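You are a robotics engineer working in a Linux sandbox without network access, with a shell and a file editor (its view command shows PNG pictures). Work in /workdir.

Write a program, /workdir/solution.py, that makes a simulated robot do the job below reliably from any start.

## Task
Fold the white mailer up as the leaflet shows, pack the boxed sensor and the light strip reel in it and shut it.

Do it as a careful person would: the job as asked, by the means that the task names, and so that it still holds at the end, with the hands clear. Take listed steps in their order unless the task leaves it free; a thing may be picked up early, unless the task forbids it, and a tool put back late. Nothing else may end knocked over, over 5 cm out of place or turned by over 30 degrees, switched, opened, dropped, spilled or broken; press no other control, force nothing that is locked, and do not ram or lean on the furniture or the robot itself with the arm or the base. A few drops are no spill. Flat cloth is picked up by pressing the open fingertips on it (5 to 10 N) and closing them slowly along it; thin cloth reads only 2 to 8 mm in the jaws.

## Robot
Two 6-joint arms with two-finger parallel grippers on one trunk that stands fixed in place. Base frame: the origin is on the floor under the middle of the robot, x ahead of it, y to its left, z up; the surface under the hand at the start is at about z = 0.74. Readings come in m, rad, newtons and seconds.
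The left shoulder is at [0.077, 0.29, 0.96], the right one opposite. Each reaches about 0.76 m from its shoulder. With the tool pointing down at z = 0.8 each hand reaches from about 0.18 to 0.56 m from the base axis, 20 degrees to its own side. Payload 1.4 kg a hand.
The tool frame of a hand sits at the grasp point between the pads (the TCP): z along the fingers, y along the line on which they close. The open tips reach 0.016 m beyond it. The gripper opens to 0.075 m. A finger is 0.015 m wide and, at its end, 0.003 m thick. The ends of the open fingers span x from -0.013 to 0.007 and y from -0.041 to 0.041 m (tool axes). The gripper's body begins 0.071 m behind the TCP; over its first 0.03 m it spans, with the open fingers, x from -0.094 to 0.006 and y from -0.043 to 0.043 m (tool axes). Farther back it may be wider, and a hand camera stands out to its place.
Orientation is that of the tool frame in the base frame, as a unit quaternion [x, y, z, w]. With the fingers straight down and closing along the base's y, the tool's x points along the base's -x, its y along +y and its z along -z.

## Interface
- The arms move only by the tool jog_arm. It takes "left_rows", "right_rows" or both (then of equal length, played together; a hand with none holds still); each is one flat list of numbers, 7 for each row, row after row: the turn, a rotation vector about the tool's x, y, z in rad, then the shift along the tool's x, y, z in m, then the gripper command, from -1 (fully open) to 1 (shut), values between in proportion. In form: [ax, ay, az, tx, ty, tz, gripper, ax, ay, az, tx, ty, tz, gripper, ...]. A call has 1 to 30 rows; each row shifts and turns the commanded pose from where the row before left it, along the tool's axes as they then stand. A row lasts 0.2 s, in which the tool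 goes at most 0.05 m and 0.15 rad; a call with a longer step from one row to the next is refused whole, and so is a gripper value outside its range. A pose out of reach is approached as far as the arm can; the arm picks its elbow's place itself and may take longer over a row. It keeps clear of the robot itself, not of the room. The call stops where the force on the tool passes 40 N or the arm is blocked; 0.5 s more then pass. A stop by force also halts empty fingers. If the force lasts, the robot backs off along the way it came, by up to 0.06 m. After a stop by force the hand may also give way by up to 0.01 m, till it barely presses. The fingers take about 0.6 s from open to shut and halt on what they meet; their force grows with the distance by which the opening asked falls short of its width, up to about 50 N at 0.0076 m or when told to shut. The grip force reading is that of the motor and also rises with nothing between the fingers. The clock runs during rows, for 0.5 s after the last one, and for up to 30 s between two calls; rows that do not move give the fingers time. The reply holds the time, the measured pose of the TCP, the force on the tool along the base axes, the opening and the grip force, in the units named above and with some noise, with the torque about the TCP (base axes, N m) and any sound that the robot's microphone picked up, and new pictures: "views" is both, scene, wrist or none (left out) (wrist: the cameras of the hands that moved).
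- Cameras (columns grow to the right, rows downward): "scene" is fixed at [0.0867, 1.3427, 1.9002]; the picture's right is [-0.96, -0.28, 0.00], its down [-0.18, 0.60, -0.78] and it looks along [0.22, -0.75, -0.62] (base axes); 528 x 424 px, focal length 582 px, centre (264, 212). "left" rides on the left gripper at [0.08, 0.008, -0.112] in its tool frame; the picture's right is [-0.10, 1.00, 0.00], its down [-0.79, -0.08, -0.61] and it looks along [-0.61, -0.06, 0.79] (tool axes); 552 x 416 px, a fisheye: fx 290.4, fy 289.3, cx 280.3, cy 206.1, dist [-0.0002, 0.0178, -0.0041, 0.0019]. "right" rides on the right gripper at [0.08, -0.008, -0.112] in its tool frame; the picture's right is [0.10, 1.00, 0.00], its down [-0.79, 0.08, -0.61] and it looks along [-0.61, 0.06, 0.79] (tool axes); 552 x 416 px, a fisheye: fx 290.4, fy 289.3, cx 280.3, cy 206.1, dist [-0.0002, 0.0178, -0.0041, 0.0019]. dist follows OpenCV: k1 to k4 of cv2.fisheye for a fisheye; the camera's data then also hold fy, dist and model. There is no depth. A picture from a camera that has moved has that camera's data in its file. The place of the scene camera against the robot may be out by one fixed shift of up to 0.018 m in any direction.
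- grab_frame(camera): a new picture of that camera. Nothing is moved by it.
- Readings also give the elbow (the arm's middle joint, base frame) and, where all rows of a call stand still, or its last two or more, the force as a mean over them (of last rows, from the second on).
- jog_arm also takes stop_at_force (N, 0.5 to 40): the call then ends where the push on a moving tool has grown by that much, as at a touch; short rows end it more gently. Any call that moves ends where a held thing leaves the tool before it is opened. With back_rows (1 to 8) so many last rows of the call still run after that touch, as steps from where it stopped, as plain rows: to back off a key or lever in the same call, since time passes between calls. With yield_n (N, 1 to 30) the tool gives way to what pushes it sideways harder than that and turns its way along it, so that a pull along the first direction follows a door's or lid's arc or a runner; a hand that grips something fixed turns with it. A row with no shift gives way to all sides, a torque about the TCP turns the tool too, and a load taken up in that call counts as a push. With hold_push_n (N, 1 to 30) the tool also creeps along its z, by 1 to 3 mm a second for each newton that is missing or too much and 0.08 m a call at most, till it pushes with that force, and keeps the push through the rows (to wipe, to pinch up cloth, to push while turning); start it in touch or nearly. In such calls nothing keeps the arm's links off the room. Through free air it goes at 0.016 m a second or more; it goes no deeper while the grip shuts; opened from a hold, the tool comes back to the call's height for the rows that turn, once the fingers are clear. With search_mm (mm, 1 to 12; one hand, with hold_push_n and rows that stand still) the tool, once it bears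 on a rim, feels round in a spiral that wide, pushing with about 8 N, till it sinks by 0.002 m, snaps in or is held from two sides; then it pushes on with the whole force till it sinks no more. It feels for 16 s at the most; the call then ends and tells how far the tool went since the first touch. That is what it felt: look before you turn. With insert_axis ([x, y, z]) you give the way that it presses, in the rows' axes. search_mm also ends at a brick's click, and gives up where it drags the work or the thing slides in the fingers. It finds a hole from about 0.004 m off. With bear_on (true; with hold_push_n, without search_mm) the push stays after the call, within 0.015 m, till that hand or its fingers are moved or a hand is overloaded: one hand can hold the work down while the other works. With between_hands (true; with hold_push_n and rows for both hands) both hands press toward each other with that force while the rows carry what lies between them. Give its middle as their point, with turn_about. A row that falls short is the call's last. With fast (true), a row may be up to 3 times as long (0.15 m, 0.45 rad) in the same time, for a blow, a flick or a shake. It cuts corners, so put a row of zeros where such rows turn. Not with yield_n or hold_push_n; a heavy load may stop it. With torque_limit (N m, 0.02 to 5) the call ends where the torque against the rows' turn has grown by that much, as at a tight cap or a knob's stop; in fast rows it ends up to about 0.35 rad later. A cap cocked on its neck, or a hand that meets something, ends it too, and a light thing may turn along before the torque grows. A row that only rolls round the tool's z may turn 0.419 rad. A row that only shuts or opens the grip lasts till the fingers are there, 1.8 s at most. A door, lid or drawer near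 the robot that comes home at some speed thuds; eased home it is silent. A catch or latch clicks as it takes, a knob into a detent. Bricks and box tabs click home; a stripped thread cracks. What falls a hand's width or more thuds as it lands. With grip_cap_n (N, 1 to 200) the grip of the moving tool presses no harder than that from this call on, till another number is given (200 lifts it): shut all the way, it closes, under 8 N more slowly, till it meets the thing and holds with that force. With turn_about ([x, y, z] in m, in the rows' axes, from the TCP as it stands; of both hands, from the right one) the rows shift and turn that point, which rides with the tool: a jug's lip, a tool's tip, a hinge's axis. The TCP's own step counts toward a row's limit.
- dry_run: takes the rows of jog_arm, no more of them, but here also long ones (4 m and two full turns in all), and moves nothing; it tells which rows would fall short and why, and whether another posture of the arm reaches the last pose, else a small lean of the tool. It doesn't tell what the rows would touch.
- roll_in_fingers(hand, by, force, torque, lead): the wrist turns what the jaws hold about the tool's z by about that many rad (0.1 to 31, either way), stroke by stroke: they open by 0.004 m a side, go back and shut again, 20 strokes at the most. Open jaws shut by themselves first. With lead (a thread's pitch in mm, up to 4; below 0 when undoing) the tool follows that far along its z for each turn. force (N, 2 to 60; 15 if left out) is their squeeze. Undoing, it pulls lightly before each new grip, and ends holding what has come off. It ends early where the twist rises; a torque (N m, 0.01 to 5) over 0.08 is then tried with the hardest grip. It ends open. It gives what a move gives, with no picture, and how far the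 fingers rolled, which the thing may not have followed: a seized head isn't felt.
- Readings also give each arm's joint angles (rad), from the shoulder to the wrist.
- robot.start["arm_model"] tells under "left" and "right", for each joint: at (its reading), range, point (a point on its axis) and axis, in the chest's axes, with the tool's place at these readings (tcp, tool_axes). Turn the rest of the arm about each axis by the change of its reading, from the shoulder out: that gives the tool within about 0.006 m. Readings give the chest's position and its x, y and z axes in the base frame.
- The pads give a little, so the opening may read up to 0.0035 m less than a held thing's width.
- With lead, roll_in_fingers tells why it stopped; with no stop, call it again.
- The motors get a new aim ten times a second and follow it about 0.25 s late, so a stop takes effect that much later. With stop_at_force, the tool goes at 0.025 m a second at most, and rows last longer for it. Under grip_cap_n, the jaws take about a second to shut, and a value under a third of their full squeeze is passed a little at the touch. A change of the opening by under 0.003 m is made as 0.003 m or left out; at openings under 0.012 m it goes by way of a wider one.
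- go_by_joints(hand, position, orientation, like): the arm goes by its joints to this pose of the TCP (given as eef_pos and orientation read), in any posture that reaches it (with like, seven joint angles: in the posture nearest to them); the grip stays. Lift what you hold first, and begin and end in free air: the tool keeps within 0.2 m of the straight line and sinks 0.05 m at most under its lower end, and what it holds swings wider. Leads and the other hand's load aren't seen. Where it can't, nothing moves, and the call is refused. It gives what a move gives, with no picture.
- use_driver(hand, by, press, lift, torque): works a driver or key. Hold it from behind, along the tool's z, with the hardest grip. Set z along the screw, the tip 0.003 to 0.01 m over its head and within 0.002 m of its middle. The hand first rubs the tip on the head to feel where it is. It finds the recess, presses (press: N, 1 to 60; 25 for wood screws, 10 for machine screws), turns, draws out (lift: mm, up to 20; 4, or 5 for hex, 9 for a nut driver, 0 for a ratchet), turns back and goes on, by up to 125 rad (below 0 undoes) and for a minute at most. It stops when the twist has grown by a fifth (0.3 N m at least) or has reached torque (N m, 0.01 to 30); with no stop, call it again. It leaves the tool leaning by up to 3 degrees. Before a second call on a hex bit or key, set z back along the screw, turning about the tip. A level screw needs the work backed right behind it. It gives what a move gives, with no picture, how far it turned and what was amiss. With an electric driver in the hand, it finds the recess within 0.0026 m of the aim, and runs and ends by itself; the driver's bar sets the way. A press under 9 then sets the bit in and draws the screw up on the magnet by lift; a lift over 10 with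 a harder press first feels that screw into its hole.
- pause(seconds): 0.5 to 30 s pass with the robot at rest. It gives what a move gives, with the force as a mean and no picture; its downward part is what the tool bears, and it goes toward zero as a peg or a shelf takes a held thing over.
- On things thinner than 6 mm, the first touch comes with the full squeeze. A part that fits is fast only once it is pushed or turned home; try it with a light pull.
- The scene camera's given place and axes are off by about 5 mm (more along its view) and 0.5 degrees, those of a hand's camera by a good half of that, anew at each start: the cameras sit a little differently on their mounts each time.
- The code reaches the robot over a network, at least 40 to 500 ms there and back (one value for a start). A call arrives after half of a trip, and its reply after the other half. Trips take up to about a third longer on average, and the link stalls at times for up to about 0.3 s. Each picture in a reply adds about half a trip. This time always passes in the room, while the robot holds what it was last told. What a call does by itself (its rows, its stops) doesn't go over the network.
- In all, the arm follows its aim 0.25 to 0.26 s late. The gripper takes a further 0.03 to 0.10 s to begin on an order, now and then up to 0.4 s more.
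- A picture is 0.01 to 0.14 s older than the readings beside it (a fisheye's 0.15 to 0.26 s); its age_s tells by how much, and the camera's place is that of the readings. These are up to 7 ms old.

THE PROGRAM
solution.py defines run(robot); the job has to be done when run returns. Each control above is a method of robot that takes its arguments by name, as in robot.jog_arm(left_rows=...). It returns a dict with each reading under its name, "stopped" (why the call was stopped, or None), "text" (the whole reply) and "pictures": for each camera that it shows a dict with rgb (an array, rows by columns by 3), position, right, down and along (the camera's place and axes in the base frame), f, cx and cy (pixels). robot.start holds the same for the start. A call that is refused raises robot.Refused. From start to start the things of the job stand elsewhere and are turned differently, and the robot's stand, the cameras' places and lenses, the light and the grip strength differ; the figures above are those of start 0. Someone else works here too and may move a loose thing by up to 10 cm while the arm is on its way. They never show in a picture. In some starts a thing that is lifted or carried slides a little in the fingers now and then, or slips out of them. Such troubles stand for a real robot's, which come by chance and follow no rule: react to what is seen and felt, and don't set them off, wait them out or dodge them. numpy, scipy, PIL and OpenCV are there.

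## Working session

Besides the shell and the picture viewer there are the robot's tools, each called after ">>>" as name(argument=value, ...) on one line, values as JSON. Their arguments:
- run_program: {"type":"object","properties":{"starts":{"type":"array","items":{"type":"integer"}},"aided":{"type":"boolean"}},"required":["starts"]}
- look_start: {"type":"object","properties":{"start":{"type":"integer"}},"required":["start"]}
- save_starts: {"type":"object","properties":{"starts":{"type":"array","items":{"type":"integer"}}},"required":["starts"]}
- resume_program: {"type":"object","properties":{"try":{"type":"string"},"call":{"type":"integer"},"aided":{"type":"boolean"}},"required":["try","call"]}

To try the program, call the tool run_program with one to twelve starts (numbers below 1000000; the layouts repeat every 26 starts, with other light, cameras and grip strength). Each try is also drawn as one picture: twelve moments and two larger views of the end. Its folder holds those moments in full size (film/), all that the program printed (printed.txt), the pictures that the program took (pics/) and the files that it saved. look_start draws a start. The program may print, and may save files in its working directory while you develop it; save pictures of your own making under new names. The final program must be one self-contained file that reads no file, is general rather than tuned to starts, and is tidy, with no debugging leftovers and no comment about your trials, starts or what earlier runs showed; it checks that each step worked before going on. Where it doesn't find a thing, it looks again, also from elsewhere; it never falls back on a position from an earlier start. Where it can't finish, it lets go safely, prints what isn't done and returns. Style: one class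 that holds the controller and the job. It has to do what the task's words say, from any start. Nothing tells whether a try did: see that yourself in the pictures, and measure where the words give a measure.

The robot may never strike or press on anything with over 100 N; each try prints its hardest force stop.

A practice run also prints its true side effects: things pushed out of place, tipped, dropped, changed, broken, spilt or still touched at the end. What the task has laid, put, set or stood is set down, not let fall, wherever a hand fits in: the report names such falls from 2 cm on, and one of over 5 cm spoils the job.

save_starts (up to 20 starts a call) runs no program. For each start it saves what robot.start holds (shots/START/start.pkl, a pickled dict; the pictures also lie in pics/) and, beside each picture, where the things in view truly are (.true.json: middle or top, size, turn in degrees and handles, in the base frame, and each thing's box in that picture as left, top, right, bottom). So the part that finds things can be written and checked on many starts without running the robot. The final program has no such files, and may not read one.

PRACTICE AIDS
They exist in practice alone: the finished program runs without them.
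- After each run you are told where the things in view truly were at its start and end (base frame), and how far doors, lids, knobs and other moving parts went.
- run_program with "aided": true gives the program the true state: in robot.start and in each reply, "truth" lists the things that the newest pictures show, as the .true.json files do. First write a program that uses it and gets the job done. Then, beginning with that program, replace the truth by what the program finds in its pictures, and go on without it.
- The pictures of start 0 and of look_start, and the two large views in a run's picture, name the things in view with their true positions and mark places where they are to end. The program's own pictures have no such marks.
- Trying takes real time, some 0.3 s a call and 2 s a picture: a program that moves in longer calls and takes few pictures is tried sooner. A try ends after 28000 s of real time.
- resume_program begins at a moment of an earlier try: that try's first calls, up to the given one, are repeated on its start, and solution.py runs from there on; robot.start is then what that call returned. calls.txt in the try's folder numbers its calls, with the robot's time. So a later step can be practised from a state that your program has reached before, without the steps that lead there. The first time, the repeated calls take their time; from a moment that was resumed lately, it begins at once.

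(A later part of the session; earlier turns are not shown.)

```bash
cd /workdir; cat src/d_fold.py
```

```text
    # ---------------------------------------------------------------- folding

    def assume(self, panel, degrees, spread=8.0):
        self.forget([ANGLE[panel]], np.radians(degrees), np.radians(spread))

    def wing_path(self, s, angles, push=2.2):
        """Places, tool axes and forces with which the jaws, as a fork round a wing of the lid, swing the back wall."""
        path = []
        for angle in angles:
            wing = np.interp(angle, [0, 10, 20, 40, 60, 80, 100, 130, 150], [45, 35, 25, 20, 15, 5, 0, -10, -16])
            slant = np.interp(angle, [0, 10, 20, 40, 60, 80, 140], [-25, -20, -10, 5, 15, 35, 45])
            place = self.on_card(("wing", s), (185, s * 96, -1.5), {"back": angle, "lid": 0, ("wing", s): wing})[0]
            path.append((place, about(Y, -angle) @ tool(0, -slant, s * (90 - wing)), push * about(Y, -angle) @ Z))
        return zip(*path)

    def shovel(self, s, x, edge, crease, tilt, gap):
        """Slides the lower finger under a flap whose fold is started, and brings the upper one near its face."""
        axes = tool(0, tilt, s * 45)
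        self.point[s] = lowest_edge(axes) + s * (gap / 2 + 3) * Y
        self.settle(s, [(x, s * (edge + 16), 35), (x, s * (edge + 13), 6)], axes, gap, tolerance=2)
        self.land(s, (x, s * (edge + 13), 0))
        self.move(s, (x, s * (edge + 13), 2), force=(0, 0, 0), rest=0)
        self.note("hover", self.where(s), self.felt(s))
        self.follow(s, [(x, s * y, 2.5) for y in np.linspace(edge, crease + 25, 3)], axes, (0, -s * 1.5, 0.5), stride=6)
        self.point[s] = TIP + s * 4.5 * Y
        self.move(s, (x, s * (crease + 12), 9.5), force=(0, -s * 2, 0), jaws=9, stride=2)

    def ear_path(self, angles, push=7.0):
        """Places, tool axes and forces with which the right jaws, holding the front ear, swing the front wall."""
        path = []
        for angle in angles:
            ear = np.interp(angle, [0, 50], [45, 30])
            place = self.on_card(("front ear", -1), (-95, -104, -1.5), {"front": angle, ("front ear", -1): ear})[0]
            path.append((place, about(Y, angle) @ tool(0, np.interp(angle, [0, 20, 60], [10, 20, 45]), ear - 90), push * about(Y, angle) @ Z))
        return zip(*path)

    def start_front(self):
        self.shovel(-1, -95, 141.5, 90, 10, 25)
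        self.point[-1] = TIP - 1.5 * Y
        self.set_jaws(-1, 0, 30, 4)
        self.note("gap", self.gap(-1), self.where(-1))
        self.follow(-1, *self.ear_path([8, 18, 30, 44, 56, 66]))
        self.note("peak", self.where(-1), peek=1)
        self.follow(-1, *self.ear_path([50, 34], push=1))
        self.assume("front", 28)
        self.assume(("front ear", -1), 18)
        self.set_jaws(-1, 16, rest=1)
        self.move(-1, self.where(-1) - 55 * self.frame()[1].T @ self.aim[-1][1][:, 2], force=(0, 0, 0), jaws=25)

    def raise_back(self):
        self.shovel(1, 185, 136, 82, 25, 25)
        self.follow(1, *self.wing_path(1, [3, 10, 20, 34, 50, 68, 84]))
        self.follow(1, *self.wing_path(1, [66, 48], push=0.5))
        self.assume("back", 46)
        self.let_go(-1, 70)
        self.move(-1, (0, -150, 70), tool(0, 10, -35), jaws=0)
        self.pin(-1, 0, -149, tool(0, 10, -35), 28)
        self.follow(1, *self.wing_path(1, [68, 88, 106, 122, 134, 143, 149]))
        self.note("peak", peek=-1)
        self.robot.pause(seconds=3)
        self.follow(1, *self.wing_path(1, [130, 105, 80], push=0.7))
        self.assume("back", 76)
        self.assume(("wing", 1), 4)
        self.move(1, self.where(1) - 65 * self.frame()[1].T @ self.aim[1][1][:, 2], force=(0, 0, 0), jaws=30)
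        self.let_go(-1, 70)

    def hold_by_ear(self, s):
        """Takes a back ear and presses it onto the floor, which holds the mailer with its back wall upright."""
        def place(wall, ear):
            return self.on_card(("back ear", s), (88, s * 127, 0), {"back": wall, ("back ear", s): ear})[0]

        wall = self.angle("back")
        start, axes = place(wall, self.angle(("back ear", s))), tool(0, np.interp(wall, [62, 92], [22, 38]))
        self.point[s] = TIP
        self.move(s, start - 70 * axes[:, 2], axes, (0, 0, 0), 34)
        self.settle(s, start, tolerance=2.5)
        self.set_jaws(s, 0, 35, 5)
        self.note("gap", self.gap(s))
        self.move(s, [place(80, 88), place(92, 88), place(92, 88)], tool(0, 38, -s * 3), [-X, -X - 4 * Z, -10 * Z], stride=8)
        self.assume("back", 91, 1)
        self.assume(("back ear", s), 88, 3)

    def front_path(self, angles, push=None):
        """Places, tool axes and forces with which the shut right fingers swing the front wall.

        Up to half way they push on its free edge, which friction then carries up; farther on they push on its face.
        """
        path = []
        for angle in angles:
            axes = about(Y, -np.interp(angle, [40, 90, 140], [17, 5, -8])) @ tool(90, 28)
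            edge, card = self.on_card("front", (-119, -55, -1.5), {"front": angle})
            face = self.on_card("front", (-106, -55, -5), {"front": angle})[0]
            depth = min(14, (edge[2] - 3) / -axes[2, 2])
            share, force = np.interp(angle, [75, 95], [0, 1]), push or np.interp(angle, [120, 145, 162], [4.5, 10, 20])
            along = np.interp(angle, [20, 45, 70], [5.5, 3.5, 0]) * card[:, 0]
            path.append(((1 - share) * (edge + axes @ [0, 3.5 + depth / 7, depth]) + share * face, axes, force * card[:, 2] + along))
        return zip(*path)

    def raise_front(self):
        start = self.angle("front")
        angles = [start] + [angle for angle in (18, 25, 34, 46, 60, 74, 88, 104, 120, 134, 144, 152, 158, 162) if angle > start + 3]
        places, axes, forces = self.front_path(angles)
        self.point[-1] = lowest_edge(axes[0])
        self.settle(-1, [places[0] + [-8, 0, 50], places[0] - 8 * X], axes[0], 0, tolerance=2)
        self.move(-1, places[0], force=3 * X, stride=3, rest=0)
        self.follow(-1, places[1:], axes[1:], forces[1:], stride=6)
        self.robot.pause(seconds=2)
        self.note("peak", self.where(-1), peek=1)
        self.follow(-1, *self.front_path([150, 128, 104, 80], push=1))
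        self.assume("front", 90)
        for s in HAND:
            self.assume(("front ear", s), -30, 12)
        self.move(-1, [self.where(-1) + [-10, 0, 50], (-60, -30, 130)], force=(0, 0, 0))

    def back_ear_path(self, s, angles, push=2.5):
        """Places, tool axes and forces with which shut fingers swing a back ear in."""
        path = []
        for angle in angles:
            share = np.clip(angle / 135, 0, 1)
            place, card = self.on_card(("back ear", s), (71, s * 130, -7), {("back ear", s): angle})
            path.append((place, tool(s * 15 * share, 38 * share, s * (43 - 15 * share)), push * card[:, 2]))
        return zip(*path)

    def fold_back_ear(self, s):
        places, axes, forces = self.back_ear_path(s, [0, 20, 42, 64, 86, 106, 124, 140, 152])
        clear = places[0] - 12 * unit(forces[0])
        self.point[s] = TIP
        self.move(s, clear - 70 * axes[0][:, 2] + 30 * Z, axes[0], (0, 0, 0), 0)
        self.settle(s, [clear - 30 * axes[0][:, 2], clear], tolerance=2)
        self.follow(s, places[1:], axes[1:], forces[1:])
        self.note("peak", peek=s)
        self.follow(s, *self.back_ear_path(s, [125, 98, 70], push=0.5))
        self.assume(("back ear", s), 78)
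        self.move(s, self.where(s) - 90 * self.frame()[1].T @ self.aim[s][1][:, 2], force=(0, 0, 0))

    def front_ear_path(self, s, angles, wall=None):
        """Places and tool axes of jaws that hold a front ear from above."""
        path = []
        for angle in angles:
            place, card = self.on_card(("front ear", s), (-93, s * 124, 0), {("front ear", s): angle, "front": wall or self.angle("front")})
            path.append((place, card @ np.c_[-s * Y, -s * Z, X]))
        return zip(*path)

    def fold_front_ear(self, s):
        (place, _), (_, axes) = self.front_ear_path(s, [max(self.angle(("front ear", s)) + 20, -10), 22])
        self.point[s] = TIP
        self.move(s, place - 70 * axes[:, 2], axes, (0, 0, 0), 60)
        self.settle(s, place, tolerance=2.5)
        self.set_jaws(s, 0, 20, 5)
        self.note("gap", self.gap(s))
        self.move(s, *self.front_ear_path(s, range(30, 160, 18), 87), swing=0.14, rest=4)
        self.note("peak", peek=-s)
        self.move(s, *self.front_ear_path(s, [135, 115], 87), swing=0.14, rest=0)
        self.move(s, *self.front_ear_path(s, [100, 85], 92), swing=0.14)
        self.assume(("front ear", s), 83)
        self.set_jaws(s, 30)
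        self.move(s, self.where(s) + 60 * Z)

    def side_path(self, s, angles, push=2.3):
        """Places, tool axes and forces with which the jaws, as a fork round the inner wall, swing the outer wall."""
        path = []
        for angle in angles:
            inner = np.interp(angle, [0, 40], [45, 10])
            place = self.on_card(("inner", s), (-5, s * 178, -1.5), {("outer", s): angle, ("top", s): 0, ("inner", s): inner})[0]
            path.append((place, tool(0, 15, s * (90 - angle - inner)), push * about(X, s * angle) @ Z))
        return zip(*path)

    def raise_side(self, s):
        self.shovel(s, -5, 221, 164, 15, 45)
        self.follow(s, *self.side_path(s, [5, 14, 26, 42, 58, 74, 88]))
        self.note("peak", peek=-s)
        self.follow(s, *self.side_path(s, [66, 44], push=0.4))
        self.assume(("outer", s), 42)
        self.assume(("inner", s), 15)
        self.move(s, self.where(s) - 75 * self.frame()[1].T @ self.aim[s][1][:, 2], force=(0, 0, 0), jaws=25)

    def roll_path(self, s):
        """Places of the inner fingertip, tool axes, forces and openings for rolling the inner wall over and down.

        The stiff crease on top of the outer wall gives first only while the finger pushes close to it.
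        """
        start = self.angle(("outer", s))
        steps = [  # outer, top and inner angle, distance from the inner crease, lean, opening, force
            (start - 14, 0, 20, 16, 68, 0, 0), (56, 2, 22, 15, 66, 0, 2), (72, 2, 22, 15, 60, 20, 2.2), (89, 4, 23, 15, 52, 45, 2.5),
            (90, 10, 28, 14, 48, 45, 6), (90, 20, 31, 14, 46, 45, 10), (90, 38, 31, 14, 45, 45, 12), (90, 56, 31, 14, 45, 45, 13),
            (90, 74, 31, 14, 45, 45, 13.5), (90, 90, 33, 14, 42, 45, 14), (90, 85, 40, 26, 36, 48, 6), (90, 85, 50, 38, 26, 46, 4),
            (90, 85, 66, 42, 14, 32, 3)]
        path = []
        for outer, top, inner, along, lean, gap, force in steps:
            place, card = self.on_card(("inner", s), (-5, s * (163 + along), -1.5), {("outer", s): outer, ("top", s): top, ("inner", s): inner})
            push = card[:, 2] if top + inner < 100 else -Z
            path.append((place, tool(0, 15, s * lean), force * push, gap))
        return zip(*path)

    def roll_side(self, s):
        places, axes, forces, gaps = self.roll_path(s)
        self.point[s] = TIP
        self.move(s, [(-5, s * 250, self.where(s)[2]), places[0] - 50 * axes[0][:, 2], places[0]], axes[0], jaws=0)
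        self.follow(s, places[1:], axes[1:], forces[1:], gaps[1:], finger=-s)
        for gap, lean, y in (24, 8, 81), (18, 2, 84):
            self.point[s] = TIP - s * gap / 2 * Y
            self.move(s, (-5, s * y, 14), tool(0, 15, s * lean), -2 * Z, jaws=gap, stride=2, rest=0)
        self.set_jaws(s, 0, 35, 5)
        self.note("squeezed", self.gap(s), self.where(s), side=s)
        self.point[s] = TIP
        place = self.where(s)
        self.move(s, place, tool(0, 15, -s * 6), -12 * Z, swing=0.05, rest=2)
        self.note("leant", self.gap(s), self.where(s), side=s)
        self.move(s, place, force=-2 * Z)
        self.set_jaws(s, 26, rest=3)
        self.note("open", self.gap(s), self.where(s), side=s)
        for name, degrees in ("outer", 90), ("top", 73), ("inner", 106), ("front ear", 90), ("back ear", 90):
            self.assume((name, s), degrees, 1)
        self.move(s, [(-5, s * 90, 25), (-5, s * 90, 90)], tool(0, 15), (0, 0, 0))

    def click_side(self, s):
        axes = tool(0, 15)
        self.point[s] = lowest_edge(axes)
        self.settle(s, (-5, s * 88, 75), axes, 0)
        self.move(s, (-5, s * 88, 68), stride=3, rest=0)
        self.move(s, [(-5, s * 88, 67)] * 3, force=np.outer([-6, -13, -20], Z), rest=2)
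        self.note("pressed", self.where(s), side=s)
        self.let_go(s, 20)
        self.assume(("top", s), 89, 1)
        self.assume(("inner", s), 90, 1)

    def hold_by_wall(self, s, x=-5, z=35, tilt=15):
        axes, place = tool(0, tilt), np.array([x, s * 90, z])
        self.point[s] = TIP
        self.move(s, place + [-10, 0, 55], axes, jaws=34)
        self.settle(s, place, tolerance=2)
        self.set_jaws(s, 0, 45, 5)
        self.move(s, self.where(s), force=-10 * Z)

    def release(self, s, gap=34):
        self.move(s, self.where(s), force=(0, 0, 0), rest=0)
        self.set_jaws(s, gap)
        self.move(s, self.where(s) + [-10, 0, 60])
```

```bash
cd /workdir; cat src/e_lid.py src/f_pack.py
```

```text
    # ---------------------------------------------------------------- shutting

    def back_out(self, s, distance, **options):
        """Draws a hand back along its fingers."""
        self.move(s, self.where(s) - distance * self.frame()[1].T @ self.aim[s][1][:, 2], force=(0, 0, 0), **options)

    def tuck_path(self, s, steps, push):
        """Places, tool axes and forces with which jaws that hold the tuck flap give it and the lid these angles."""
        path = []
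        for lid, tuck in steps:
            place = self.on_card("tuck", (264, s * 53, 0), {"lid": lid, "tuck": tuck})[0]
            slope = max(lid + tuck, 0)
            path.append((place, about(Y, -slope) @ tool(-s * 90, np.interp(slope, [0, 75], [64, 52])), push * about(Y, -lid) @ X))
        return zip(*path)

    def fold_tuck(self, s):
        lid, tuck = self.angle("lid"), self.angle("tuck")
        (place,), (axes,), _ = self.tuck_path(s, [(lid, tuck)], 0)
        self.point[s] = TIP
        self.move(s, place - 60 * axes[:, 2], axes, (0, 0, 0), 56)
        self.settle(s, place, tolerance=3)
        self.set_jaws(s, 0, 45, 5)
        self.note("gap", self.gap(s))
        self.move(s, *self.tuck_path(s, [(np.interp(a, [tuck, 115], [lid, -38]), a) for a in np.linspace(tuck, 115, 6)[1:]], 3.5), swing=0.1, rest=6)
        self.note("peak", self.where(s), peek=-s)
        self.move(s, *self.tuck_path(s, [(-22, 88), (-6, 62)], 0), swing=0.14)
        self.assume("tuck", 60)
        self.assume("lid", -10)
        self.set_jaws(s, 30)
        self.back_out(s, 60)

    def wing_swing(self, s):
        """Places of the front fingertip, forces and openings with which it swings a wing in."""
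        start, lid, path = self.angle(("wing", s)), self.angle("lid"), []
        for angle in [start - 22, start] + [a for a in (22, 44, 66, 84, 100, 116, 132) if a > start + 8]:
            push = np.interp(angle - start, [0, 25], [0, 4.2])
            give = 3.2 * push * max(np.cos(np.radians(angle)), 0) + np.interp(angle, [100, 132], [0, max(3 - lid, 0)])
            place, card = self.on_card(("wing", s), (173, s * 116, -3.5), {"lid": lid + give, ("wing", s): angle})
            path.append((place, push * card[:, 2], np.interp(angle, [20, 66, 84, 100, 116, 132], [36, 56, 56, 50, 39, 33])))
        return zip(*path)

    def fold_wing(self, s):
        """The front finger swings a wing round, the rear one passes behind the lid, and the jaws crease the wing against it."""
        axes, lid = about(Y, -9) @ tool(-s * 99, 52) @ about(Z, 180), self.angle("lid")
        places, forces, gaps = self.wing_swing(s)
        self.point[s] = TIP + s * gaps[0] / 2 * Y
        self.move(s, places[0] - 45 * axes[:, 2], axes, (0, 0, 0), gaps[0], rest=2)
        self.look(s)
        places, forces, gaps = self.wing_swing(s)
        self.settle(s, places[0], tolerance=3)
        self.follow(s, places[1:], axes, forces[1:], gaps[1:], finger=s)
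        self.note("swung", places[-1] - self.where(s), peek=s)
        rear = self.on_card("lid", (177, s * 52, -1.5), {"lid": 3})[0]
        self.point[s] = TIP - s * 11 * Y
        self.move(s, rear, force=(0, -s * 2, 0), jaws=22, stride=5)
        self.set_jaws(s, 0, 25, 10)
        self.note("creased", self.gap(s), self.where(s), peek=s)
        self.point[s] = TIP - s * 37 * Y
        self.move(s, rear + 10 * X, force=(0, 0, 0), jaws=74, stride=8)
        self.back_out(s, 75)
        self.assume(("wing", s), 88, 5)
        self.assume("lid", (lid + 3) / 2, 5)

    def corner_path(self, s, steps):
        """Places of the front fingertip on the tuck flap, tool axes, forces, and openings that put the rear one on the lid."""
        path = []
        for lid, tuck, play in steps:
            angles, pitch = {"lid": lid, "tuck": tuck}, np.interp(lid, [0, 20, 70], [3, 3, 38])
            place, flap = self.on_card("tuck", (273, s * 15, -1.5), angles)
            corner, top = self.on_card("lid", (229.5, 0, -1.5), angles)
            gap = (place - corner) @ top[:, 2] / np.cos(np.radians(lid - pitch)) + play
            force = np.interp(tuck, [60, 115], [0, 4.5]) * flap[:, 2] + 3 * (play == 0) * top[:, 2]
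            path.append((place, about(Y, -pitch) @ tool(-s * 90, 35), force, min(gap, 72)))
        return zip(*path)

    def lower_lid(self, s):
        lid, tuck = self.angle("lid"), self.angle("tuck")
        steps = [(lid, tuck - 20, 30)] + [(lid + 2, a, 22) for a in np.linspace(tuck + 5, 120, 4)] + [(a, 122, 0) for a in (8, 18, 28, 40, 52, 62, 69)]
        places, axes, forces, gaps = self.corner_path(s, steps)
        self.point[s] = TIP - s * gaps[0] / 2 * Y
        self.settle(s, [places[0] + [0, s * 40, 25], places[0]], axes[0], gaps[0], tolerance=3)
        self.follow(s, places[1:], axes[1:], forces[1:], gaps[1:], finger=-s)
        self.note("lowered", self.gap(s), peek=-s)
        self.point[s] = TIP + s * gaps[-1] / 2 * Y
        for lid, pitch, gap in (72, 22, 56), (78, 8, 66), (86, 0, 70), (90, 0, 70):
            place, top = self.on_card("lid", (193, s * 15, -4), {"lid": lid})
            self.point[s] = TIP + s * gap / 2 * Y
            self.move(s, place, about(Y, -pitch) @ tool(-s * 90, 35), 5 * top[:, 2], gap, stride=6, rest=0)
            self.note("pushed", place - self.where(s), peek=-s)
        self.move(s, [place] * 2, force=np.outer([-12, -20], Z), rest=3)
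        self.note("pressed", place - self.where(s), peek=-s)
        self.let_go(s, 60)
        self.assume("lid", 90, 2)
        self.assume("tuck", 90, 2)

    # ---------------------------------------------------------------- the sensor and the reel

    def spot_reel(self, view, floor):
        """Where a black ring round a white label shows, and how clearly."""
        height = floor + ITEMS["reel"]["height"]
        seen, light, white = (self.table_map(view, image, height, 2) for image in (1 + 0 * view["green"], view["rgb"].max(2), view["rgb"].min(2)))
        offset = 2 * np.mgrid[-22:23, -22:23]
        radius, sector = np.hypot(*offset), np.floor(np.arctan2(*offset) / np.pi * 4) % 8

        def mean(image, mask):
            share = cv2.filter2D(seen, -1, mask / mask.sum())
            return np.where(share > 0.6, cv2.filter2D(image, -1, mask / mask.sum()) / np.maximum(share, 0.6), np.nan)

        ring = np.array([mean(2 * light - white, (abs(radius - 24) < 2.5) & (sector == k)) for k in range(8)])
        around = np.array([mean(2 * light - white, (abs(radius - 39) < 4) & (sector == k)) for k in range(8)])
        label = mean(np.minimum(2 * white - light, 0.9), radius < 17)
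        darkest = np.nan_to_num(ring).sum(0) / np.maximum(np.isfinite(ring).sum(0), 1)
        score = np.nan_to_num(label - (darkest + np.nan_to_num(ring).max(0)) / 2) * ((around > ring + 0.08).sum(0) >= 5)
        row, column = np.unravel_index(score.argmax(), score.shape)
        return (np.array([2.0 * row, 2.0 * column - 700, 0]), score.max()) if score.max() > 0.2 else None

    def spot_sensor(self, view, floor):
        """Where the outline of a blue carton fits, and how well."""
        red, green, blue = np.moveaxis(view["rgb"], 2, 0)
        item = ITEMS["sensor"]
        seen, blueness = (self.table_map(view, image, floor + item["height"], 2) for image in (1 + 0 * red, blue - (red + 3 * green) / 4))
        density = cv2.blur(((blueness > 0.2) * 1.0)[:420], (25, 25))
        if density.max() < 0.3:
            return None
        row, column = np.clip(np.unravel_index(density.argmax(), density.shape), 50, (450, 650))
        seen, blueness = (image[row - 50:row + 50, column - 50:column + 50] for image in (seen, blueness))
        solid = np.zeros((100, 100), np.float32)
        cv2.fillConvexPoly(solid, cv2.convexHull(cv2.findNonZero(np.uint8(blueness > 0.42 * np.percentile(blueness, 96)))), 1)
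        eye = self.camera(view, self.state)[1]
        foot = (eye[:2] - [2 * row, 2 * column - 700]) * item["height"] / (eye[2] - TABLE - floor)
        best = 0, None
        for heading in np.radians(np.arange(-90, 90, 2)):
            corners = np.array([(x, y) for x in (-40, 40) for y in (-25, 25)]) @ turn(heading * Z)[:2, :2].T
            shape = np.zeros((81, 81), np.float32)
            cv2.fillConvexPoly(shape, cv2.convexHull(np.int32((np.r_[corners, corners + foot][:, ::-1] / 2 + 40) * 16)), 1, shift=4)
            score = cv2.filter2D((2 * solid - 1) * seen, -1, shape, borderType=cv2.BORDER_CONSTANT) / max(shape.sum(), solid.sum())
            i, j = np.unravel_index(score.argmax(), score.shape)
            if score.max() > best[0]:
                best = score.max(), np.array([2.0 * (row - 50 + i), 2.0 * (column - 50 + j) - 700, heading])
        return best[::-1] if best[0] > 0.45 else None

    def spot(self, name, view, floor=0.0):
        """The pose (x, y, heading) in the base frame of an item that lies flat, and a score, or None."""
        return (self.spot_sensor if name == "sensor" else self.spot_reel)(view, floor)

    def find_table_edge(self, views):
        """The x at which the green table top begins in front of the robot."""
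        green = np.max([self.table_map(view, view["green"] > 0.55) for view in views], axis=0)[:, 75:275] > 0.5
        rows = np.flatnonzero(green.sum(1) > 25)
        return 4.0 * rows[0] + 4 if len(rows) else self.table_edge

    def grasp_for(self, name, pose):
        """The hand, the tool's heading in the base frame and the margin of reach for taking an item."""
        s = 1 if pose[1] > 0 else -1
        headings = np.degrees(pose[2]) + np.array([-180, 0, 180]) if name == "sensor" else np.arange(-60, 61, 15)

        def merit(heading):
            axes = tool(heading, CARRY_TILT)
            reach = min(inverse(s, [*pose[:2], TABLE + 20] - back * axes[:, 2], axes)[1] for back in (0, 100))
            camera = pose[0] + (axes @ [105, 0, -145])[0]
            return min(reach, (camera - 130) / 200, 0.5) - abs(heading) / 1000

        heading = max(headings, key=merit)
        return s, heading, merit(heading)

    def seek(self, name):
        """Looks for an item where it was last seen, then over the rest of the table."""
        side = np.sign(self.items[name][1] if name in self.items else ITEMS[name]["slot"])
        spots = [self.items[name][:2]] if name in self.items else []
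        spots += [(x, s * y) for s in (side, -side) for x, y in ((430, 330), (300, 300), (560, 420), (330, 480), (500, 150))]
        for x, y in spots:
            s = 1 if y > 0 else -1
            self.clear_for(s)
            self.point[s] = TIP
            self.move(s, *self.in_base((np.clip(x - 30, 290, 480), y, 210), tool(0, np.clip((x - 290) / 8, 3, 35))), (0, 0, 0), 75, rest=2)
            found = self.spot(name, self.take_view(s))
            if found:
                self.items[name] = found[0]
                return
        raise Unfinished(f"the {name} is not to be seen")

    def clear_for(self, s):
        """Lifts a hand, and sends the other one out of its way."""
        self.point[s] = TIP
        self.play({-s: self.park(-s), s: self.plan(s, np.maximum(self.where(s), [-np.inf, -np.inf, 120]), force=(0, 0, 0))}, rest=0)

    def pull_near(self, s, name):
        """Slides an item that is too far to take toward the shoulder, under the fingertips."""
        x, y = self.items[name][:2]
        heading = np.degrees(np.arctan2(y - 300 * s, x - 60))
        place, axes = self.in_base((x, y, ITEMS[name]["height"]), tool(heading, 50))
        way = unit(axes[:, 2] * [-1, -1, 0])
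        self.point[s] = lowest_edge(axes)
        self.settle(s, [place + 70 * Z, place + 10 * Z], axes, 22, tolerance=3)
        self.move(s, place, force=-6 * Z, stride=4, rest=0)
        self.follow(s, [place + step * way for step in range(15, 150, 20)], axes, 3 * way - 6 * Z)
        self.items[name][:2] = (self.frame()[0] + self.frame()[1] @ self.where(s))[:2]
        self.let_go(s, 80)

    def holds(self, s, name):
        return abs(self.gap(s) - ITEMS[name]["width"] + 1.5) < 6

    def take(self, name):
        """Finds an item and takes it just off the table. Gives the hand that holds it."""
        known = False
        for _ in range(10):
            if not known:
                self.seek(name)
            pose = self.items[name]
            s, heading, margin = self.grasp_for(name, pose)
            if margin < 0.1:
                self.pull_near(s, name)
                known = False
                continue
            self.point[s] = TIP
            place, axes = self.in_base((*pose[:2], 0), tool(heading, CARRY_TILT))
            self.settle(s, place + 30 * Z - 60 * axes[:, 2], axes, 75, tolerance=4)
            found = self.spot(name, self.take_view(s))
            self.note("spotted", pose, found[0] if found else 0)
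            known = found is not None
            if not known:
                continue
            self.items[name] = found[0]
            if np.linalg.norm(found[0][:2] - pose[:2]) > 12 or abs(np.sin(found[0][2] - pose[2])) > 0.15:
                continue
            heading += np.degrees(np.arctan(np.tan(found[0][2] - pose[2])))
            place, axes = self.in_base((*found[0][:2], 5), tool(heading, CARRY_TILT))
            place += 6 * unit(axes[:, 2] * [1, 1, 0])
            self.settle(s, [place - 35 * axes[:, 2], place], axes, tolerance=2, stride=15)
            self.set_jaws(s, 0, 12, 8)
            self.move(s, place + 14 * Z, stride=8)
            self.note("taken", self.gap(s), self.where(s) - place, peek=s)
            if self.holds(s, name):
                return s
            self.set_jaws(s, 75)
            known = False
        raise Unfinished(f"the {name} could not be taken")

    def carry(self, s, name, places, axes, stride=25.0):
        """Carries an item through places for as long as it stays in the jaws, and sets it down at the last one."""
        for place, own in zip(places, np.broadcast_to(axes, (len(places), 3, 3))):
            if not self.holds(s, name):
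                break
            self.move(s, place, own, stride=stride, rest=0)
            self.items[name] = np.r_[(self.frame()[0] + self.frame()[1] @ self.where(s))[:2], 0]
        held = self.holds(s, name)
        if held:
            self.move(s, places[-1], force=-3 * Z, stride=5, rest=2)
            self.note("down", self.where(s), self.felt(s), self.gap(s), peek=s)
            self.set_jaws(s, ITEMS[name]["width"] + 9, rest=4)
        back = self.frame()[1].T @ self.aim[s][1][:, 2]
        self.move(s, self.where(s) + np.array([25 * Z, 95 * Z - 35 * back]), force=(0, 0, 0))
        return held

    def pack(self, name):
        s, slot = self.take(name), ITEMS[name]["slot"]
        level, leaning = tool(0, CARRY_TILT), tool(0, CARRY_TILT, -np.sign(slot) * 8)
        self.move(s, (-10, s * 200, 22), level, rest=1)
        self.look(s)
        places = [(-10, s * 160, 88), (-6, slot * 0.7, 88), (0, slot * 0.8, 55), (6, slot, 22), (8, slot, 11)]
        return self.carry(s, name, places, [level, level, leaning, leaning, leaning])
```

```bash
cd /workdir; cat src/z_dev.py dev/lib.py dev/mock.py dev/off.py dev/view.py dev/zoom.py; ls ck runs
```

```text
import pickle, os, glob
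np.set_printoptions(precision=1, suppress=True, linewidth=200)
TRUE={'front':'front wall','back':'back wall','lid':'lid','tuck':'tuck flap'}; SHORT={'front':'F','back':'B','lid':'LID','tuck':'TUCK'}
for _s in HAND:
    for _n,_t,_k in (('front ear','front ear','fe'),('back ear','back ear','be'),('outer','outer wall','o'),('top','wall top','t'),('inner','inner wall','i'),('wing','lid wing','w')):
        TRUE[_n,_s]=HAND[_s]+' '+_t; SHORT[_n,_s]=HAND[_s][0].upper()+_k
class Spy:
    def __init__(s,r,j): s.r=r; s.j=j; s.start=r.start; s.Refused=r.Refused
    def __getattr__(s,n):
        def f(**k):
            o=getattr(s.r,n)(**k); s.j.calls+=1; s.j.soak(o)
            if n=='jog_arm':
                x=[l for l in o['text'].split('\n') if l and not l.startswith(('left_','right_','t:','chest','pictures','stops so')) and 'joints allow' not in l]
                if x or o['stopped']: print('   !!',s.j.calls,str(x)[:150])
            return o
        return f
class Dev(MailerJob):
    def __init__(s,robot):
        s.calls=0; s.truth={}; s.shots=[]; s.fresh=set(); s.quiet=False; s.trace=0; s.cheat=True
        super().__init__(Spy(robot,s))
        if robot.start['t']>0:
            key=lambda f:(round(abs(float(f[12:].split('_')[0])-robot.start['t'])*0.01+abs(float(f[12:-4].split('_')[1])-robot.start['left_eef_pos'][0]),3),-os.path.getmtime(f))
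            s.__dict__.update(pickle.load(open(min(glob.glob('/workdir/ck/*.pkl'),key=key),'rb'))); s.quiet=False
        s.soak(robot.start)
    def soak(s,r):
        for t in r.get('truth',[]) or []:
            n=t['name'].replace('white mailer ',''); s.truth[n]=t; s.fresh.add(n)
        seen={t['name'].replace('white mailer ',''):t for t in r.get('truth',[]) or []}
        for w in('front','back'):
            for h in HAND:
                e=seen.get(TRUE[w+' ear',h])
                if e and TRUE[w] not in seen:
                    x=np.array(e['axis'])*h*(1 if w=='back' else -1); d=np.radians(s.truth['white mailer']['yaw']+90)
                    s.truth[TRUE[w]]=dict(s.truth.get(TRUE[w],{}),now=np.degrees(np.arctan2(x[2],(x[0]*np.cos(d)+x[1]*np.sin(d))*(1 if w=='back' else -1)))); s.fresh.add(TRUE[w])
    def ck(s,name=''):
        s.reading=s.robot.pause(seconds=0.5)
        pickle.dump({k:v for k,v in s.__dict__.items() if k not in('robot','reading','shots','trace','cheat','quiet')},open('/workdir/ck/%.2f_%.4f.pkl'%(s.reading['t'],s.reading['left_eef_pos'][0]),'wb'))
        print('CK',name,s.calls,s.reading['t'])
    def make_view(s,h,pic):
        s.shots.append(dict(cam=HAND[h],pic=pic,tag=str(s.calls),read={k:v for k,v in s.reading.items() if k not in('pictures','truth')},truth=dict(s.truth),fresh=set(s.fresh),state=s.state.copy(),cov=s.cov.copy(),rising={k:v.copy() for k,v in s.rising.items()},white=dict(s.white)))
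        return super().make_view(h,pic)
    def peek(s,*cams,tag=''):
        s.fresh=set()
        for c in cams:
            p=s.robot.grab_frame(camera=HAND.get(c,c))['pictures'][HAND.get(c,c)]
            if c in HAND: s.make_view(c,p)
            else: s.shots.append(dict(cam=c,pic=p,tag=str(s.calls)))
        if not s.quiet: s.show(tag)
    def show(s,tag=''):
        m=s.truth.get('white mailer')
        if not m: return
        a=' '.join('%s=%d'%(SHORT[p],round(s.truth[n]['now']))+('(%d)'%round(s.angle(p)) if tag=='look' else '') for p,n in TRUE.items() if n in s.fresh and (abs(s.truth[n]['now'])>0.7 or abs(s.angle(p))>1.5))
        print('  #%d'%(len(s.shots)-1),tag,a,'| %.0f %.0f %.1f d'%(*s.state[:2],np.degrees(s.state[2])),np.array(m['centre'][:2])*1000-s.state[:2],'%.1f'%((m['yaw']+90-np.degrees(s.state[2])+180)%360-180),'tilt %d'%m['tilt'] if m['tilt'] else '')
    def look(s,*a,**k):
        s.fresh=set(); s.doubt(POSE,[3,3,0.03]) if s.cheat else 0; ok=super().look(*a,**k)
        if not s.quiet or not ok: s.show('look' if ok else 'LOOKFAIL')
        if s.cheat: s.adopt()
        if s.cheat and not ok: ok=super().look(a[0]); s.adopt(); print('   again',ok,s.state[:2],np.degrees(s.state[2]).round(1))
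        return ok
    def adopt(s):
        for p,n in TRUE.items():
            if n in s.truth: s.forget([ANGLE[p]],np.radians(s.truth[n]['now']),0.01)
    def note(s,tag,*v,peek=None,trace=None,side=None):
        if s.quiet or (trace and not s.trace): return
        if trace and s.trace>1: s.fresh=set(); [s.robot.grab_frame(camera=c) for c in ('scene',HAND[-trace])]; tag=' '.join('%s=%d'%(SHORT[p],round(s.truth[n]['now'])) for p,n in TRUE.items() if n in s.fresh and abs(s.truth[n]['now']-s.angle(p))>3)
        print('  ',tag,*[np.round(x,2) if np.ndim(x)==0 else np.round(x,1) for x in v])
        if peek is not None: s.peek(peek)
        if side and s.trace>=0: s.robot.grab_frame(camera=HAND[side]); print('      ',[s.truth[TRUE[p,side]]['now'] for p in ('outer','top','inner')] if s.truth else '')
    def say(s,h): print('  ',HAND[h][0],s.where(h),'F',np.array(s.reading[HAND[h]+'_force'])@s.frame()[1],'g%.1f'%s.gap(h))
def run(robot):
    j=Dev(robot)
    try: exp(j)
    except AssertionError: print('ASSERT')
    finally: pickle.dump(j.shots,open('shots.pkl','wb'))
def seta(j,**k):
    for p,n in SHORT.items():
        if n in k: j.state[ANGLE[p]]=np.radians(k[n])
def cheatpose(j):
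    j.robot.grab_frame(camera='scene'); m=j.truth['white mailer']; j.state[:3]=m['centre'][0]*1000,m['centre'][1]*1000+3,np.radians(m['yaw']+90); j.adopt()
def roll(j,s):
    P,A,F,G=j.roll_path(s); j.point[s]=TIP
    j.move(s,[(-5,s*250,j.where(s)[2]),P[0]-50*A[0][:,2],P[0]],A[0],jaws=0)
    j.follow(s,P[1:],A[1:],F[1:],G[1:],finger=-s); j.peek(s,-s)
def prep(j):
    assert j.survey(); j.show('survey'); j.drag((402,0,0))
    j.point={1:TIP,-1:TIP}; j.play({s:j.plan(s,*j.in_base((330,s*170,250),tool(0,20)),jaws=75) for s in HAND},rest=2); j.look(1); j.look(-1); j.ck('dragged')
def front(j):
    j.play({1:j.park(1)}); j.point[-1]=TIP; j.move(-1,(-82,-110,70),tool(0,6)); j.seed(-1,(-82,-141.5),(0,-1),tool(0,6),66,42); j.look(-1,('front ear',-1),(0,40))
    j.point[-1]=TIP; j.move(-1,(-95,-170,70),tool(0,10,-45),jaws=25); j.move(1,(20,45,80),tool(0,8,30),jaws=0)
    j.look(1); j.pin(1,20,25,tool(0,8,30),28); j.start_front(); j.point[-1]=TIP; j.move(-1,(-120,-100,110),tool(60,25),jaws=0); j.look(-1)
    j.raise_front(); j.look(-1); j.ck('front')
def seeds(j):
    j.play({1:j.park(1)}); j.point[-1]=TIP; j.move(-1,(0,-190,90),tool(0,0)); j.seed(-1,(0,-223.5),(0,-1),tool(0,0)); j.look(-1,('inner',-1),(0,40))
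    j.play({-1:j.park(-1),1:j.plan(1,(0,190,90),tool(0,0))}); j.seed(1,(0,223.5),(0,1),tool(0,0)); j.look(1,('inner',1),(0,40))
    j.point[1]=TIP; j.move(1,(170,100,70),tool(0,40)); j.seed(1,(176,136),(0,1),tool(0,40),66,44); j.look(1,('wing',1),(0,40))
def back(j):
    j.point[1]=TIP; j.play({1:j.plan(1,(185,170,90),tool(0,25,45),jaws=0),-1:j.plan(-1,(-10,-20,100),tool(0,18))})
    j.look(-1); j.press(-1,-10,-10,tool(0,18),20); j.raise_back(); j.point[1]=TIP
    j.play({1:j.plan(1,(-10,190,130),tool(0,12,32),jaws=0),-1:j.plan(-1,(0,-200,150),tool(0,10,-30),jaws=0)}); j.look(1); j.look(-1); j.ck('back')
def ears(j):
    j.pin(1,-15,149,tool(0,12,32),26)
    j.fold_back_ear(-1); assert j.look(-1); j.fold_front_ear(-1); assert j.look(-1); j.ck('rfe')
    j.let_go(1,80); j.move(-1,(-15,-150,110),tool(0,12,-32),jaws=0); j.pin(-1,-15,-149,tool(0,12,-32),26); j.look(1)
    j.fold_back_ear(1); assert j.look(1); j.fold_front_ear(1); j.look(1); j.ck('ears')
def side1(j):
    j.let_go(-1,70); j.move(-1,(-5,-240,100),tool(0,15,-45)); j.move(1,(-10,90,140),tool(0,20)); j.look(1)
    j.hold_by_ear(1); j.look(-1); j.raise_side(-1); j.look(-1); j.ck('raised')
def square(j,y=135,x=400):
    GRIPS[:]=[(0,y,0),(0,-y,0)]
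    j.drag((x,0,0)); j.point={1:TIP,-1:TIP}; j.play({s:j.plan(s,(-30,s*170,190),tool(0,15,s*10)) for s in HAND},rest=2); j.look(1); j.look(-1)
def side1(j):
    j.play({-1:j.plan(-1,(-5,-240,100),tool(0,15,-45)),1:j.plan(1,(-10,90,140),tool(0,20))}); j.look(1)
    j.hold_by_ear(1); j.look(-1); j.raise_side(-1); j.look(-1); j.ck('raised')
def sh(j,s,tag=''):
    j.fresh=set(); j.robot.grab_frame(camera='left'); j.robot.grab_frame(camera='right'); print('  ',tag,[j.truth[TRUE[p,s]]['now'] for p in ('outer','top','inner')],j.where(s),j.felt(s),'%.1f'%j.gap(s),j.reading[HAND[s]+'_finger_force'])
def roll_over(j,s,place,start,end):
    j.point[s]=TIP; j.move(s,[place]*3,[start@about(Z,a) for a in np.linspace(0,end,4)[1:]],swing=0.14,rest=0)
"""kinematic stand-in with clearance checks. usage: mock.py START | mock.py ckTIME"""
import pickle,json,sys,os,io,contextlib,numpy as np,glob,inspect,warnings
from scipy.spatial import cKDTree, Delaunay
warnings.simplefilter('ignore')
os.chdir('/tmp')
G={}; exec(compile(open('/workdir/solution.py').read(),'solution.py','exec'),G); globals().update({k:v for k,v in G.items() if not k.startswith('__')})
arg=sys.argv[1] if len(sys.argv)>1 else '11'
cache={}
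def cloud(gap):
    g=int(gap/8)*8
    if g not in cache:
        P=[]
        for part in hand_parts(g):
            d=part[:,None]+(part[None]-part[:,None])*np.linspace(0,1,9)[:,None,None,None]; P.append(d.reshape(-1,3))
        P=np.vstack(P); cache[g]=P[np.unique(np.round(P/5),axis=0,return_index=True)[1]]
    return cache[g]
FL=np.argwhere(LABELS[::3,::3]>=0)*3; FK=LABELS[FL[:,0],FL[:,1]]; FP=np.c_[FL-300,0*FK]
rep={}
def body(s,tcp,R,gap):
    q=inverse(s,tcp,R)[0]; P=forward(s,q)[2]; w=tcp+R@[-44,0,-166.3]
    links=np.vstack([np.linspace(P[2],P[3],8),np.linspace(P[3],w,3)])
    return cloud(gap)@R.T+tcp,links
def check(j,s,others):
    st=[f.function for f in inspect.stack(0) if f.filename=='solution.py' and f.function not in('order','rows_to','plan','move','settle','play','follow','<dictcomp>','run')]
    ln=[f.lineno for f in inspect.stack(0) if f.function=='exp']
    key='%s:%s %s'%(ln[0]-L0 if ln else '','/'.join(st[-2::-1][-2:]),HAND[s][0]); tcp,R=j.aim[s]; C,L=body(s,tcp,R,j.jaws[s]); far=C[cloud(j.jaws[s])[:,2]<-12]
    C2,L2=body(-s,*j.aim[-s],j.jaws[-s]); T=cKDTree(C2)
    rots,sh=place_panels(j.state); W=np.einsum('nij,nj->ni',rots[FK],FP)+sh[FK]; up=W[:,2]>748
    A=np.vstack([C,L]); r=np.r_[np.zeros(len(C)),np.full(len(L),35)]
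    trunk=(np.linalg.norm(np.maximum(np.c_[A[:,0]-155,abs(A[:,1])-200,A[:,2]-860],0),axis=1)-r).min()
    v=dict(ik=inverse(s,tcp,R)[1]*100,table=far[:,2].min()-740,trunk=trunk,hand=min(T.query(C)[0].min(),T.query(L)[0].min()-35,cKDTree(L2).query(C)[0].min()-35,cKDTree(L2).query(L)[0].min()-70))
    tc,Rc=others[:2]; Cc,Lc=body(s,tc,Rc,j.jaws[s]); A=np.vstack([Cc,Lc])
    v['cmdtrunk']=(np.linalg.norm(np.maximum(np.c_[A[:,0]-155,abs(A[:,1])-200,A[:,2]-860],0),axis=1)-np.r_[np.zeros(len(Cc)),np.full(len(Lc),35)]).min()
    v['cmdik']=inverse(s,tc,Rc)[1]*100
    Cd,Ld=body(-s,*j.command[-s],j.jaws[-s]); v['cmdhand']=min(T.query(Cc)[0].min(),cKDTree(Cd).query(Cc)[0].min(),cKDTree(Ld).query(Lc)[0].min()-70)
    if up.any():
        d,i=cKDTree(W[up]).query(far)
        for k in set(FK[up][i[d<8]]): v[SHORT[PANELS[k]]]=d[FK[up][i]==k].min()
    for k,x in v.items():
        if x<dict(ik=8,table=6,trunk=15,hand=20,cmdtrunk=15,cmdhand=15,cmdik=1).get(k,6): rep.setdefault(key,{})[k]=min(x,rep.get(key,{}).get(k,99))
L0=[i for i,l in enumerate(open('/workdir/solution.py')) if l.startswith('def exp')][0]
class Robot:
    class Refused(Exception): pass
    def __init__(s):
        s.start=pickle.load(open('/workdir/shots/%s/start.pkl'%(11 if arg[:2]=='ck' else arg),'rb')); s.s=dict(s.start); s.s['text']=''; s.s['stopped']=None
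        if arg[:2]=='ck':
            f=max(glob.glob('/workdir/ck/%s*'%arg[2:]),key=os.path.getmtime); s.start['t']=float(f[12:].split('_')[0]); s.start['left_eef_pos']=[float(f[12:-4].split('_')[1]),0,1]
    def sync(s):
        j=s.j
        for h in HAND:
            q=inverse(h,*j.aim[h])[0]; p,R=forward(h,q-j.joint_error(h,q,j.rising[h],j.state))[:2]
            s.s[HAND[h]+'_eef_pos']=list(p/1000); s.s[HAND[h]+'_orientation']=list(Rotation.from_matrix(R).as_quat()); s.s[HAND[h]+'_finger_gap']=max(j.jaws[h],65*(j.cap[h]<100 and j.jaws[h]==0))/1000
        return dict(s.s)
    def jog_arm(s,**k):
        assert len({len(v) for n,v in k.items() if 'rows' in n})==1
        for h in HAND.values():
            if h+'_rows' in k: r=np.reshape(k[h+'_rows'],(-1,7)); assert 0<len(r)<=30 and abs(r[:,6]).max()<=1
        s.s['t']+=0.7+0.2*len(r); return s.sync()
    def pause(s,seconds): return s.sync()
    def grab_frame(s,camera): return dict(s.s)
r=Robot(); Dev=G['Dev']; rt=Dev.order
def rows_to(j,s,q,g):
    o=rt(j,s,q,g); check(j,s,o); return o
def survey(j):
    m=[t for c in('scene','left','right') for t in json.load(open('/workdir/shots/%s/pics/000_%s.true.json'%(arg,c)))['things'] if t['name']=='white mailer'][0]
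    j.play({s:j.plan(s,*j.in_base((330,s*170,300),tool(0,20))) for s in HAND}); j.state[:3]=m['centre'][0]*1000,m['centre'][1]*1000,np.radians(m['yaw']+90); return True
def look(j,s,panel=None,span=None,**k):
    if panel: j.state[ANGLE[panel]]=np.radians(np.mean(span))
    return True
Dev.take_view=lambda j,s:None; Dev.spot=lambda j,n,v,f=0:(np.array({'sensor':[352,436,.1],'reel':[461,-386,0.]}[n]),1); Dev.holds=lambda *a:True; Dev.note=lambda *a,**k:None; Dev.settle=lambda j,s,p,axes=None,jaws=None,tolerance=0,stride=35.:j.move(s,p,axes,(0,0,0),jaws,stride); Dev.order=rows_to; Dev.survey=survey; Dev.look=look; Dev.ck=Dev.peek=Dev.adopt=lambda *a,**k:None; G['MOCK']=True
buf=io.StringIO()
try:
    with contextlib.redirect_stdout(buf):
        j=Dev(r); r.j=j; j.reading=r.sync(); G['exp'](j)
finally:
    for k,v in rep.items(): print(k,' '.join('%s=%.0f'%x for x in v.items()))
    print('mock t=%.0f'%r.s['t'])
import sys,pickle,glob,json,time,warnings,numpy as np
warnings.simplefilter('ignore')
exec(''.join(open('/workdir/src/%s.py'%n).read() for n in('a_head','b_core','c_job','d_fold','e_lid','f_pack')))
exec(open('/workdir/src/z_dev.py').read().split('class Spy')[0])
class R: pass
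def load(run): return pickle.load(open(glob.glob('/workdir/runs/%s*'%run)[0]+'/shots.pkl','rb'))
def job(sh):
    r=R(); r.start=sh['read']; j=MailerJob(r); j.state=sh['state'].copy(); j.cov=sh['cov'].copy(); j.rising=sh['rising']; j.white=dict(sh['white']); s=1 if sh['cam']=='left' else -1
    j.note=lambda *a,**k:None; j.table_edge=sh.get('edge',228); v=j.make_view(s,sh['pic']); j.take_view=lambda s:v
    return j,s,v
def draw(j,v,state,e=None,sc=1.0,txt=''):
    im=(255*(v['picture']['rgb'][:,:,::-1]/255.)**0.7).astype(np.uint8); im=cv2.resize(im,None,fx=sc,fy=sc,interpolation=cv2.INTER_CUBIC)
    if e is None: e=j.expected_edges(v,state); e['found']=np.ones(len(e['rim']),bool)
    for p,f,r in zip(e['pixel'],e['found'],e['rim']): cv2.circle(im,tuple(np.round((p+0.5)*sc).astype(int)),1,((255,255,0) if r else (0,255,0)) if f else (0,0,255),-1)
    cv2.putText(im,txt,(4,14),0,0.5,(0,255,255),1,cv2.LINE_AA); return im
def mosaic(ims,cols):
    while len(ims)%cols: ims.append(ims[0]*0)
    cv2.imwrite('/tmp/m.png',np.vstack([np.hstack(ims[i:i+cols]) for i in range(0,len(ims),cols)]))
import sys,pickle,cv2,numpy as np,glob
# usage: view.py run idx-range cols scale
run=glob.glob('/workdir/runs/%s*'%sys.argv[1])[0]
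S=pickle.load(open(run+'/shots.pkl','rb'))
idx=eval('np.r_[%s]'%sys.argv[2]) if len(sys.argv)>2 and sys.argv[2]!='all' else range(len(S))
cols=int(sys.argv[3]) if len(sys.argv)>3 else 3
sc=float(sys.argv[4]) if len(sys.argv)>4 else 1
ims=[]
for i in idx:
    if i>=len(S): continue
    im=S[i]['pic']['rgb'][:,:,::-1].copy()
    im=(255*(im/255.)**0.7).astype(np.uint8)
    im=cv2.resize(im,(int(552*sc),int(416*sc)),interpolation=cv2.INTER_AREA if sc<1 else cv2.INTER_CUBIC)
    cv2.putText(im,'%d %s %s'%(i,S[i]['cam'][0],S[i]['tag']),(4,14),0,0.5,(0,255,255),1,cv2.LINE_AA); ims.append(im)
while len(ims)%cols: ims.append(ims[0]*0)
cv2.imwrite('/tmp/m.png',np.vstack([np.hstack(ims[i:i+cols]) for i in range(0,len(ims),cols)]))
print(len(S))
import sys,pickle,cv2,numpy as np,glob
# zoom.py run idx x0,y0,x1,y1 scale cols
run=glob.glob('/workdir/runs/%s*'%sys.argv[1])[0]; S=pickle.load(open(run+'/shots.pkl','rb'))
idx=eval('np.r_[%s]'%sys.argv[2]); x0,y0,x1,y1=eval(sys.argv[3]); sc=float(sys.argv[4]); cols=int(sys.argv[5]); ims=[]
for i in idx:
    im=S[i]['pic']['rgb'][y0:y1,x0:x1,::-1]; im=(255*(im/255.)**0.7).astype(np.uint8)
    im=cv2.resize(im,None,fx=sc,fy=sc,interpolation=cv2.INTER_CUBIC)
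    cv2.putText(im,'%d %s'%(i,S[i]['tag']),(4,14),0,0.5,(0,255,255),1,cv2.LINE_AA); ims.append(im)
while len(ims)%cols: ims.append(ims[0]*0)
cv2.imwrite('/tmp/m.png',np.vstack([np.hstack(ims[i:i+cols]) for i in range(0,len(ims),cols)]))
ck:
116.70_0.5666.pkl
122.00_0.4269.pkl
156.80_0.2950.pkl
174.10_0.3289.pkl
180.10_0.3027.pkl
182.50_0.3086.pkl
185.50_0.3820.pkl
242.30_0.3841.pkl
262.70_0.5672.pkl
27.00_0.3244.pkl
279.60_0.3826.pkl
336.40_0.3920.pkl
386.30_0.3765.pkl
443.50_0.3695.pkl
490.70_0.4158.pkl
509.40_0.4159.pkl
525.40_0.4158.pkl
574.50_0.3854.pkl
617.60_0.3476.pkl
683.00_0.2924.pkl
717.80_0.4565.pkl
746.90_0.4570.pkl
747.80_0.4591.pkl
805.00_0.3766.pkl
815.70_0.4146.pkl
95.30_0.4243.pkl

runs:
002_start1
004_start13
005_start13
006_start11
007_start11
008_start11
009_start0
010_start0
011_start0
012_start0
013_start0
014_start0
015_start0
016_start0
017_start0
018_start0
019_start0
020_start0
021_start0
022_start0
023_start0
024_start0
025_start0
026_start0
027_start11
027_start3
028_start11
029_start11
030_start11
031_start11
032_start11
033_start11
034_start11
035_start11
036_start11
037_start11
038_start11
039_start11
040_start11
041_start11
042_start11
043_start11
044_start11
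045_start11
046_start11
047_start11
048_start11
049_start11
050_start11
051_start11
052_start11
053_start11
054_start11
055_start11
056_start11
057_start11
058_start11
059_start11
060_start11
061_start11
062_start11
063_start11
064_start11
065_start11
066_start11
067_start11
068_start11
069_start11
070_start11
071_start11
072_start11
073_start11
074_start11
075_start11
076_start11
077_start11
078_start11
```

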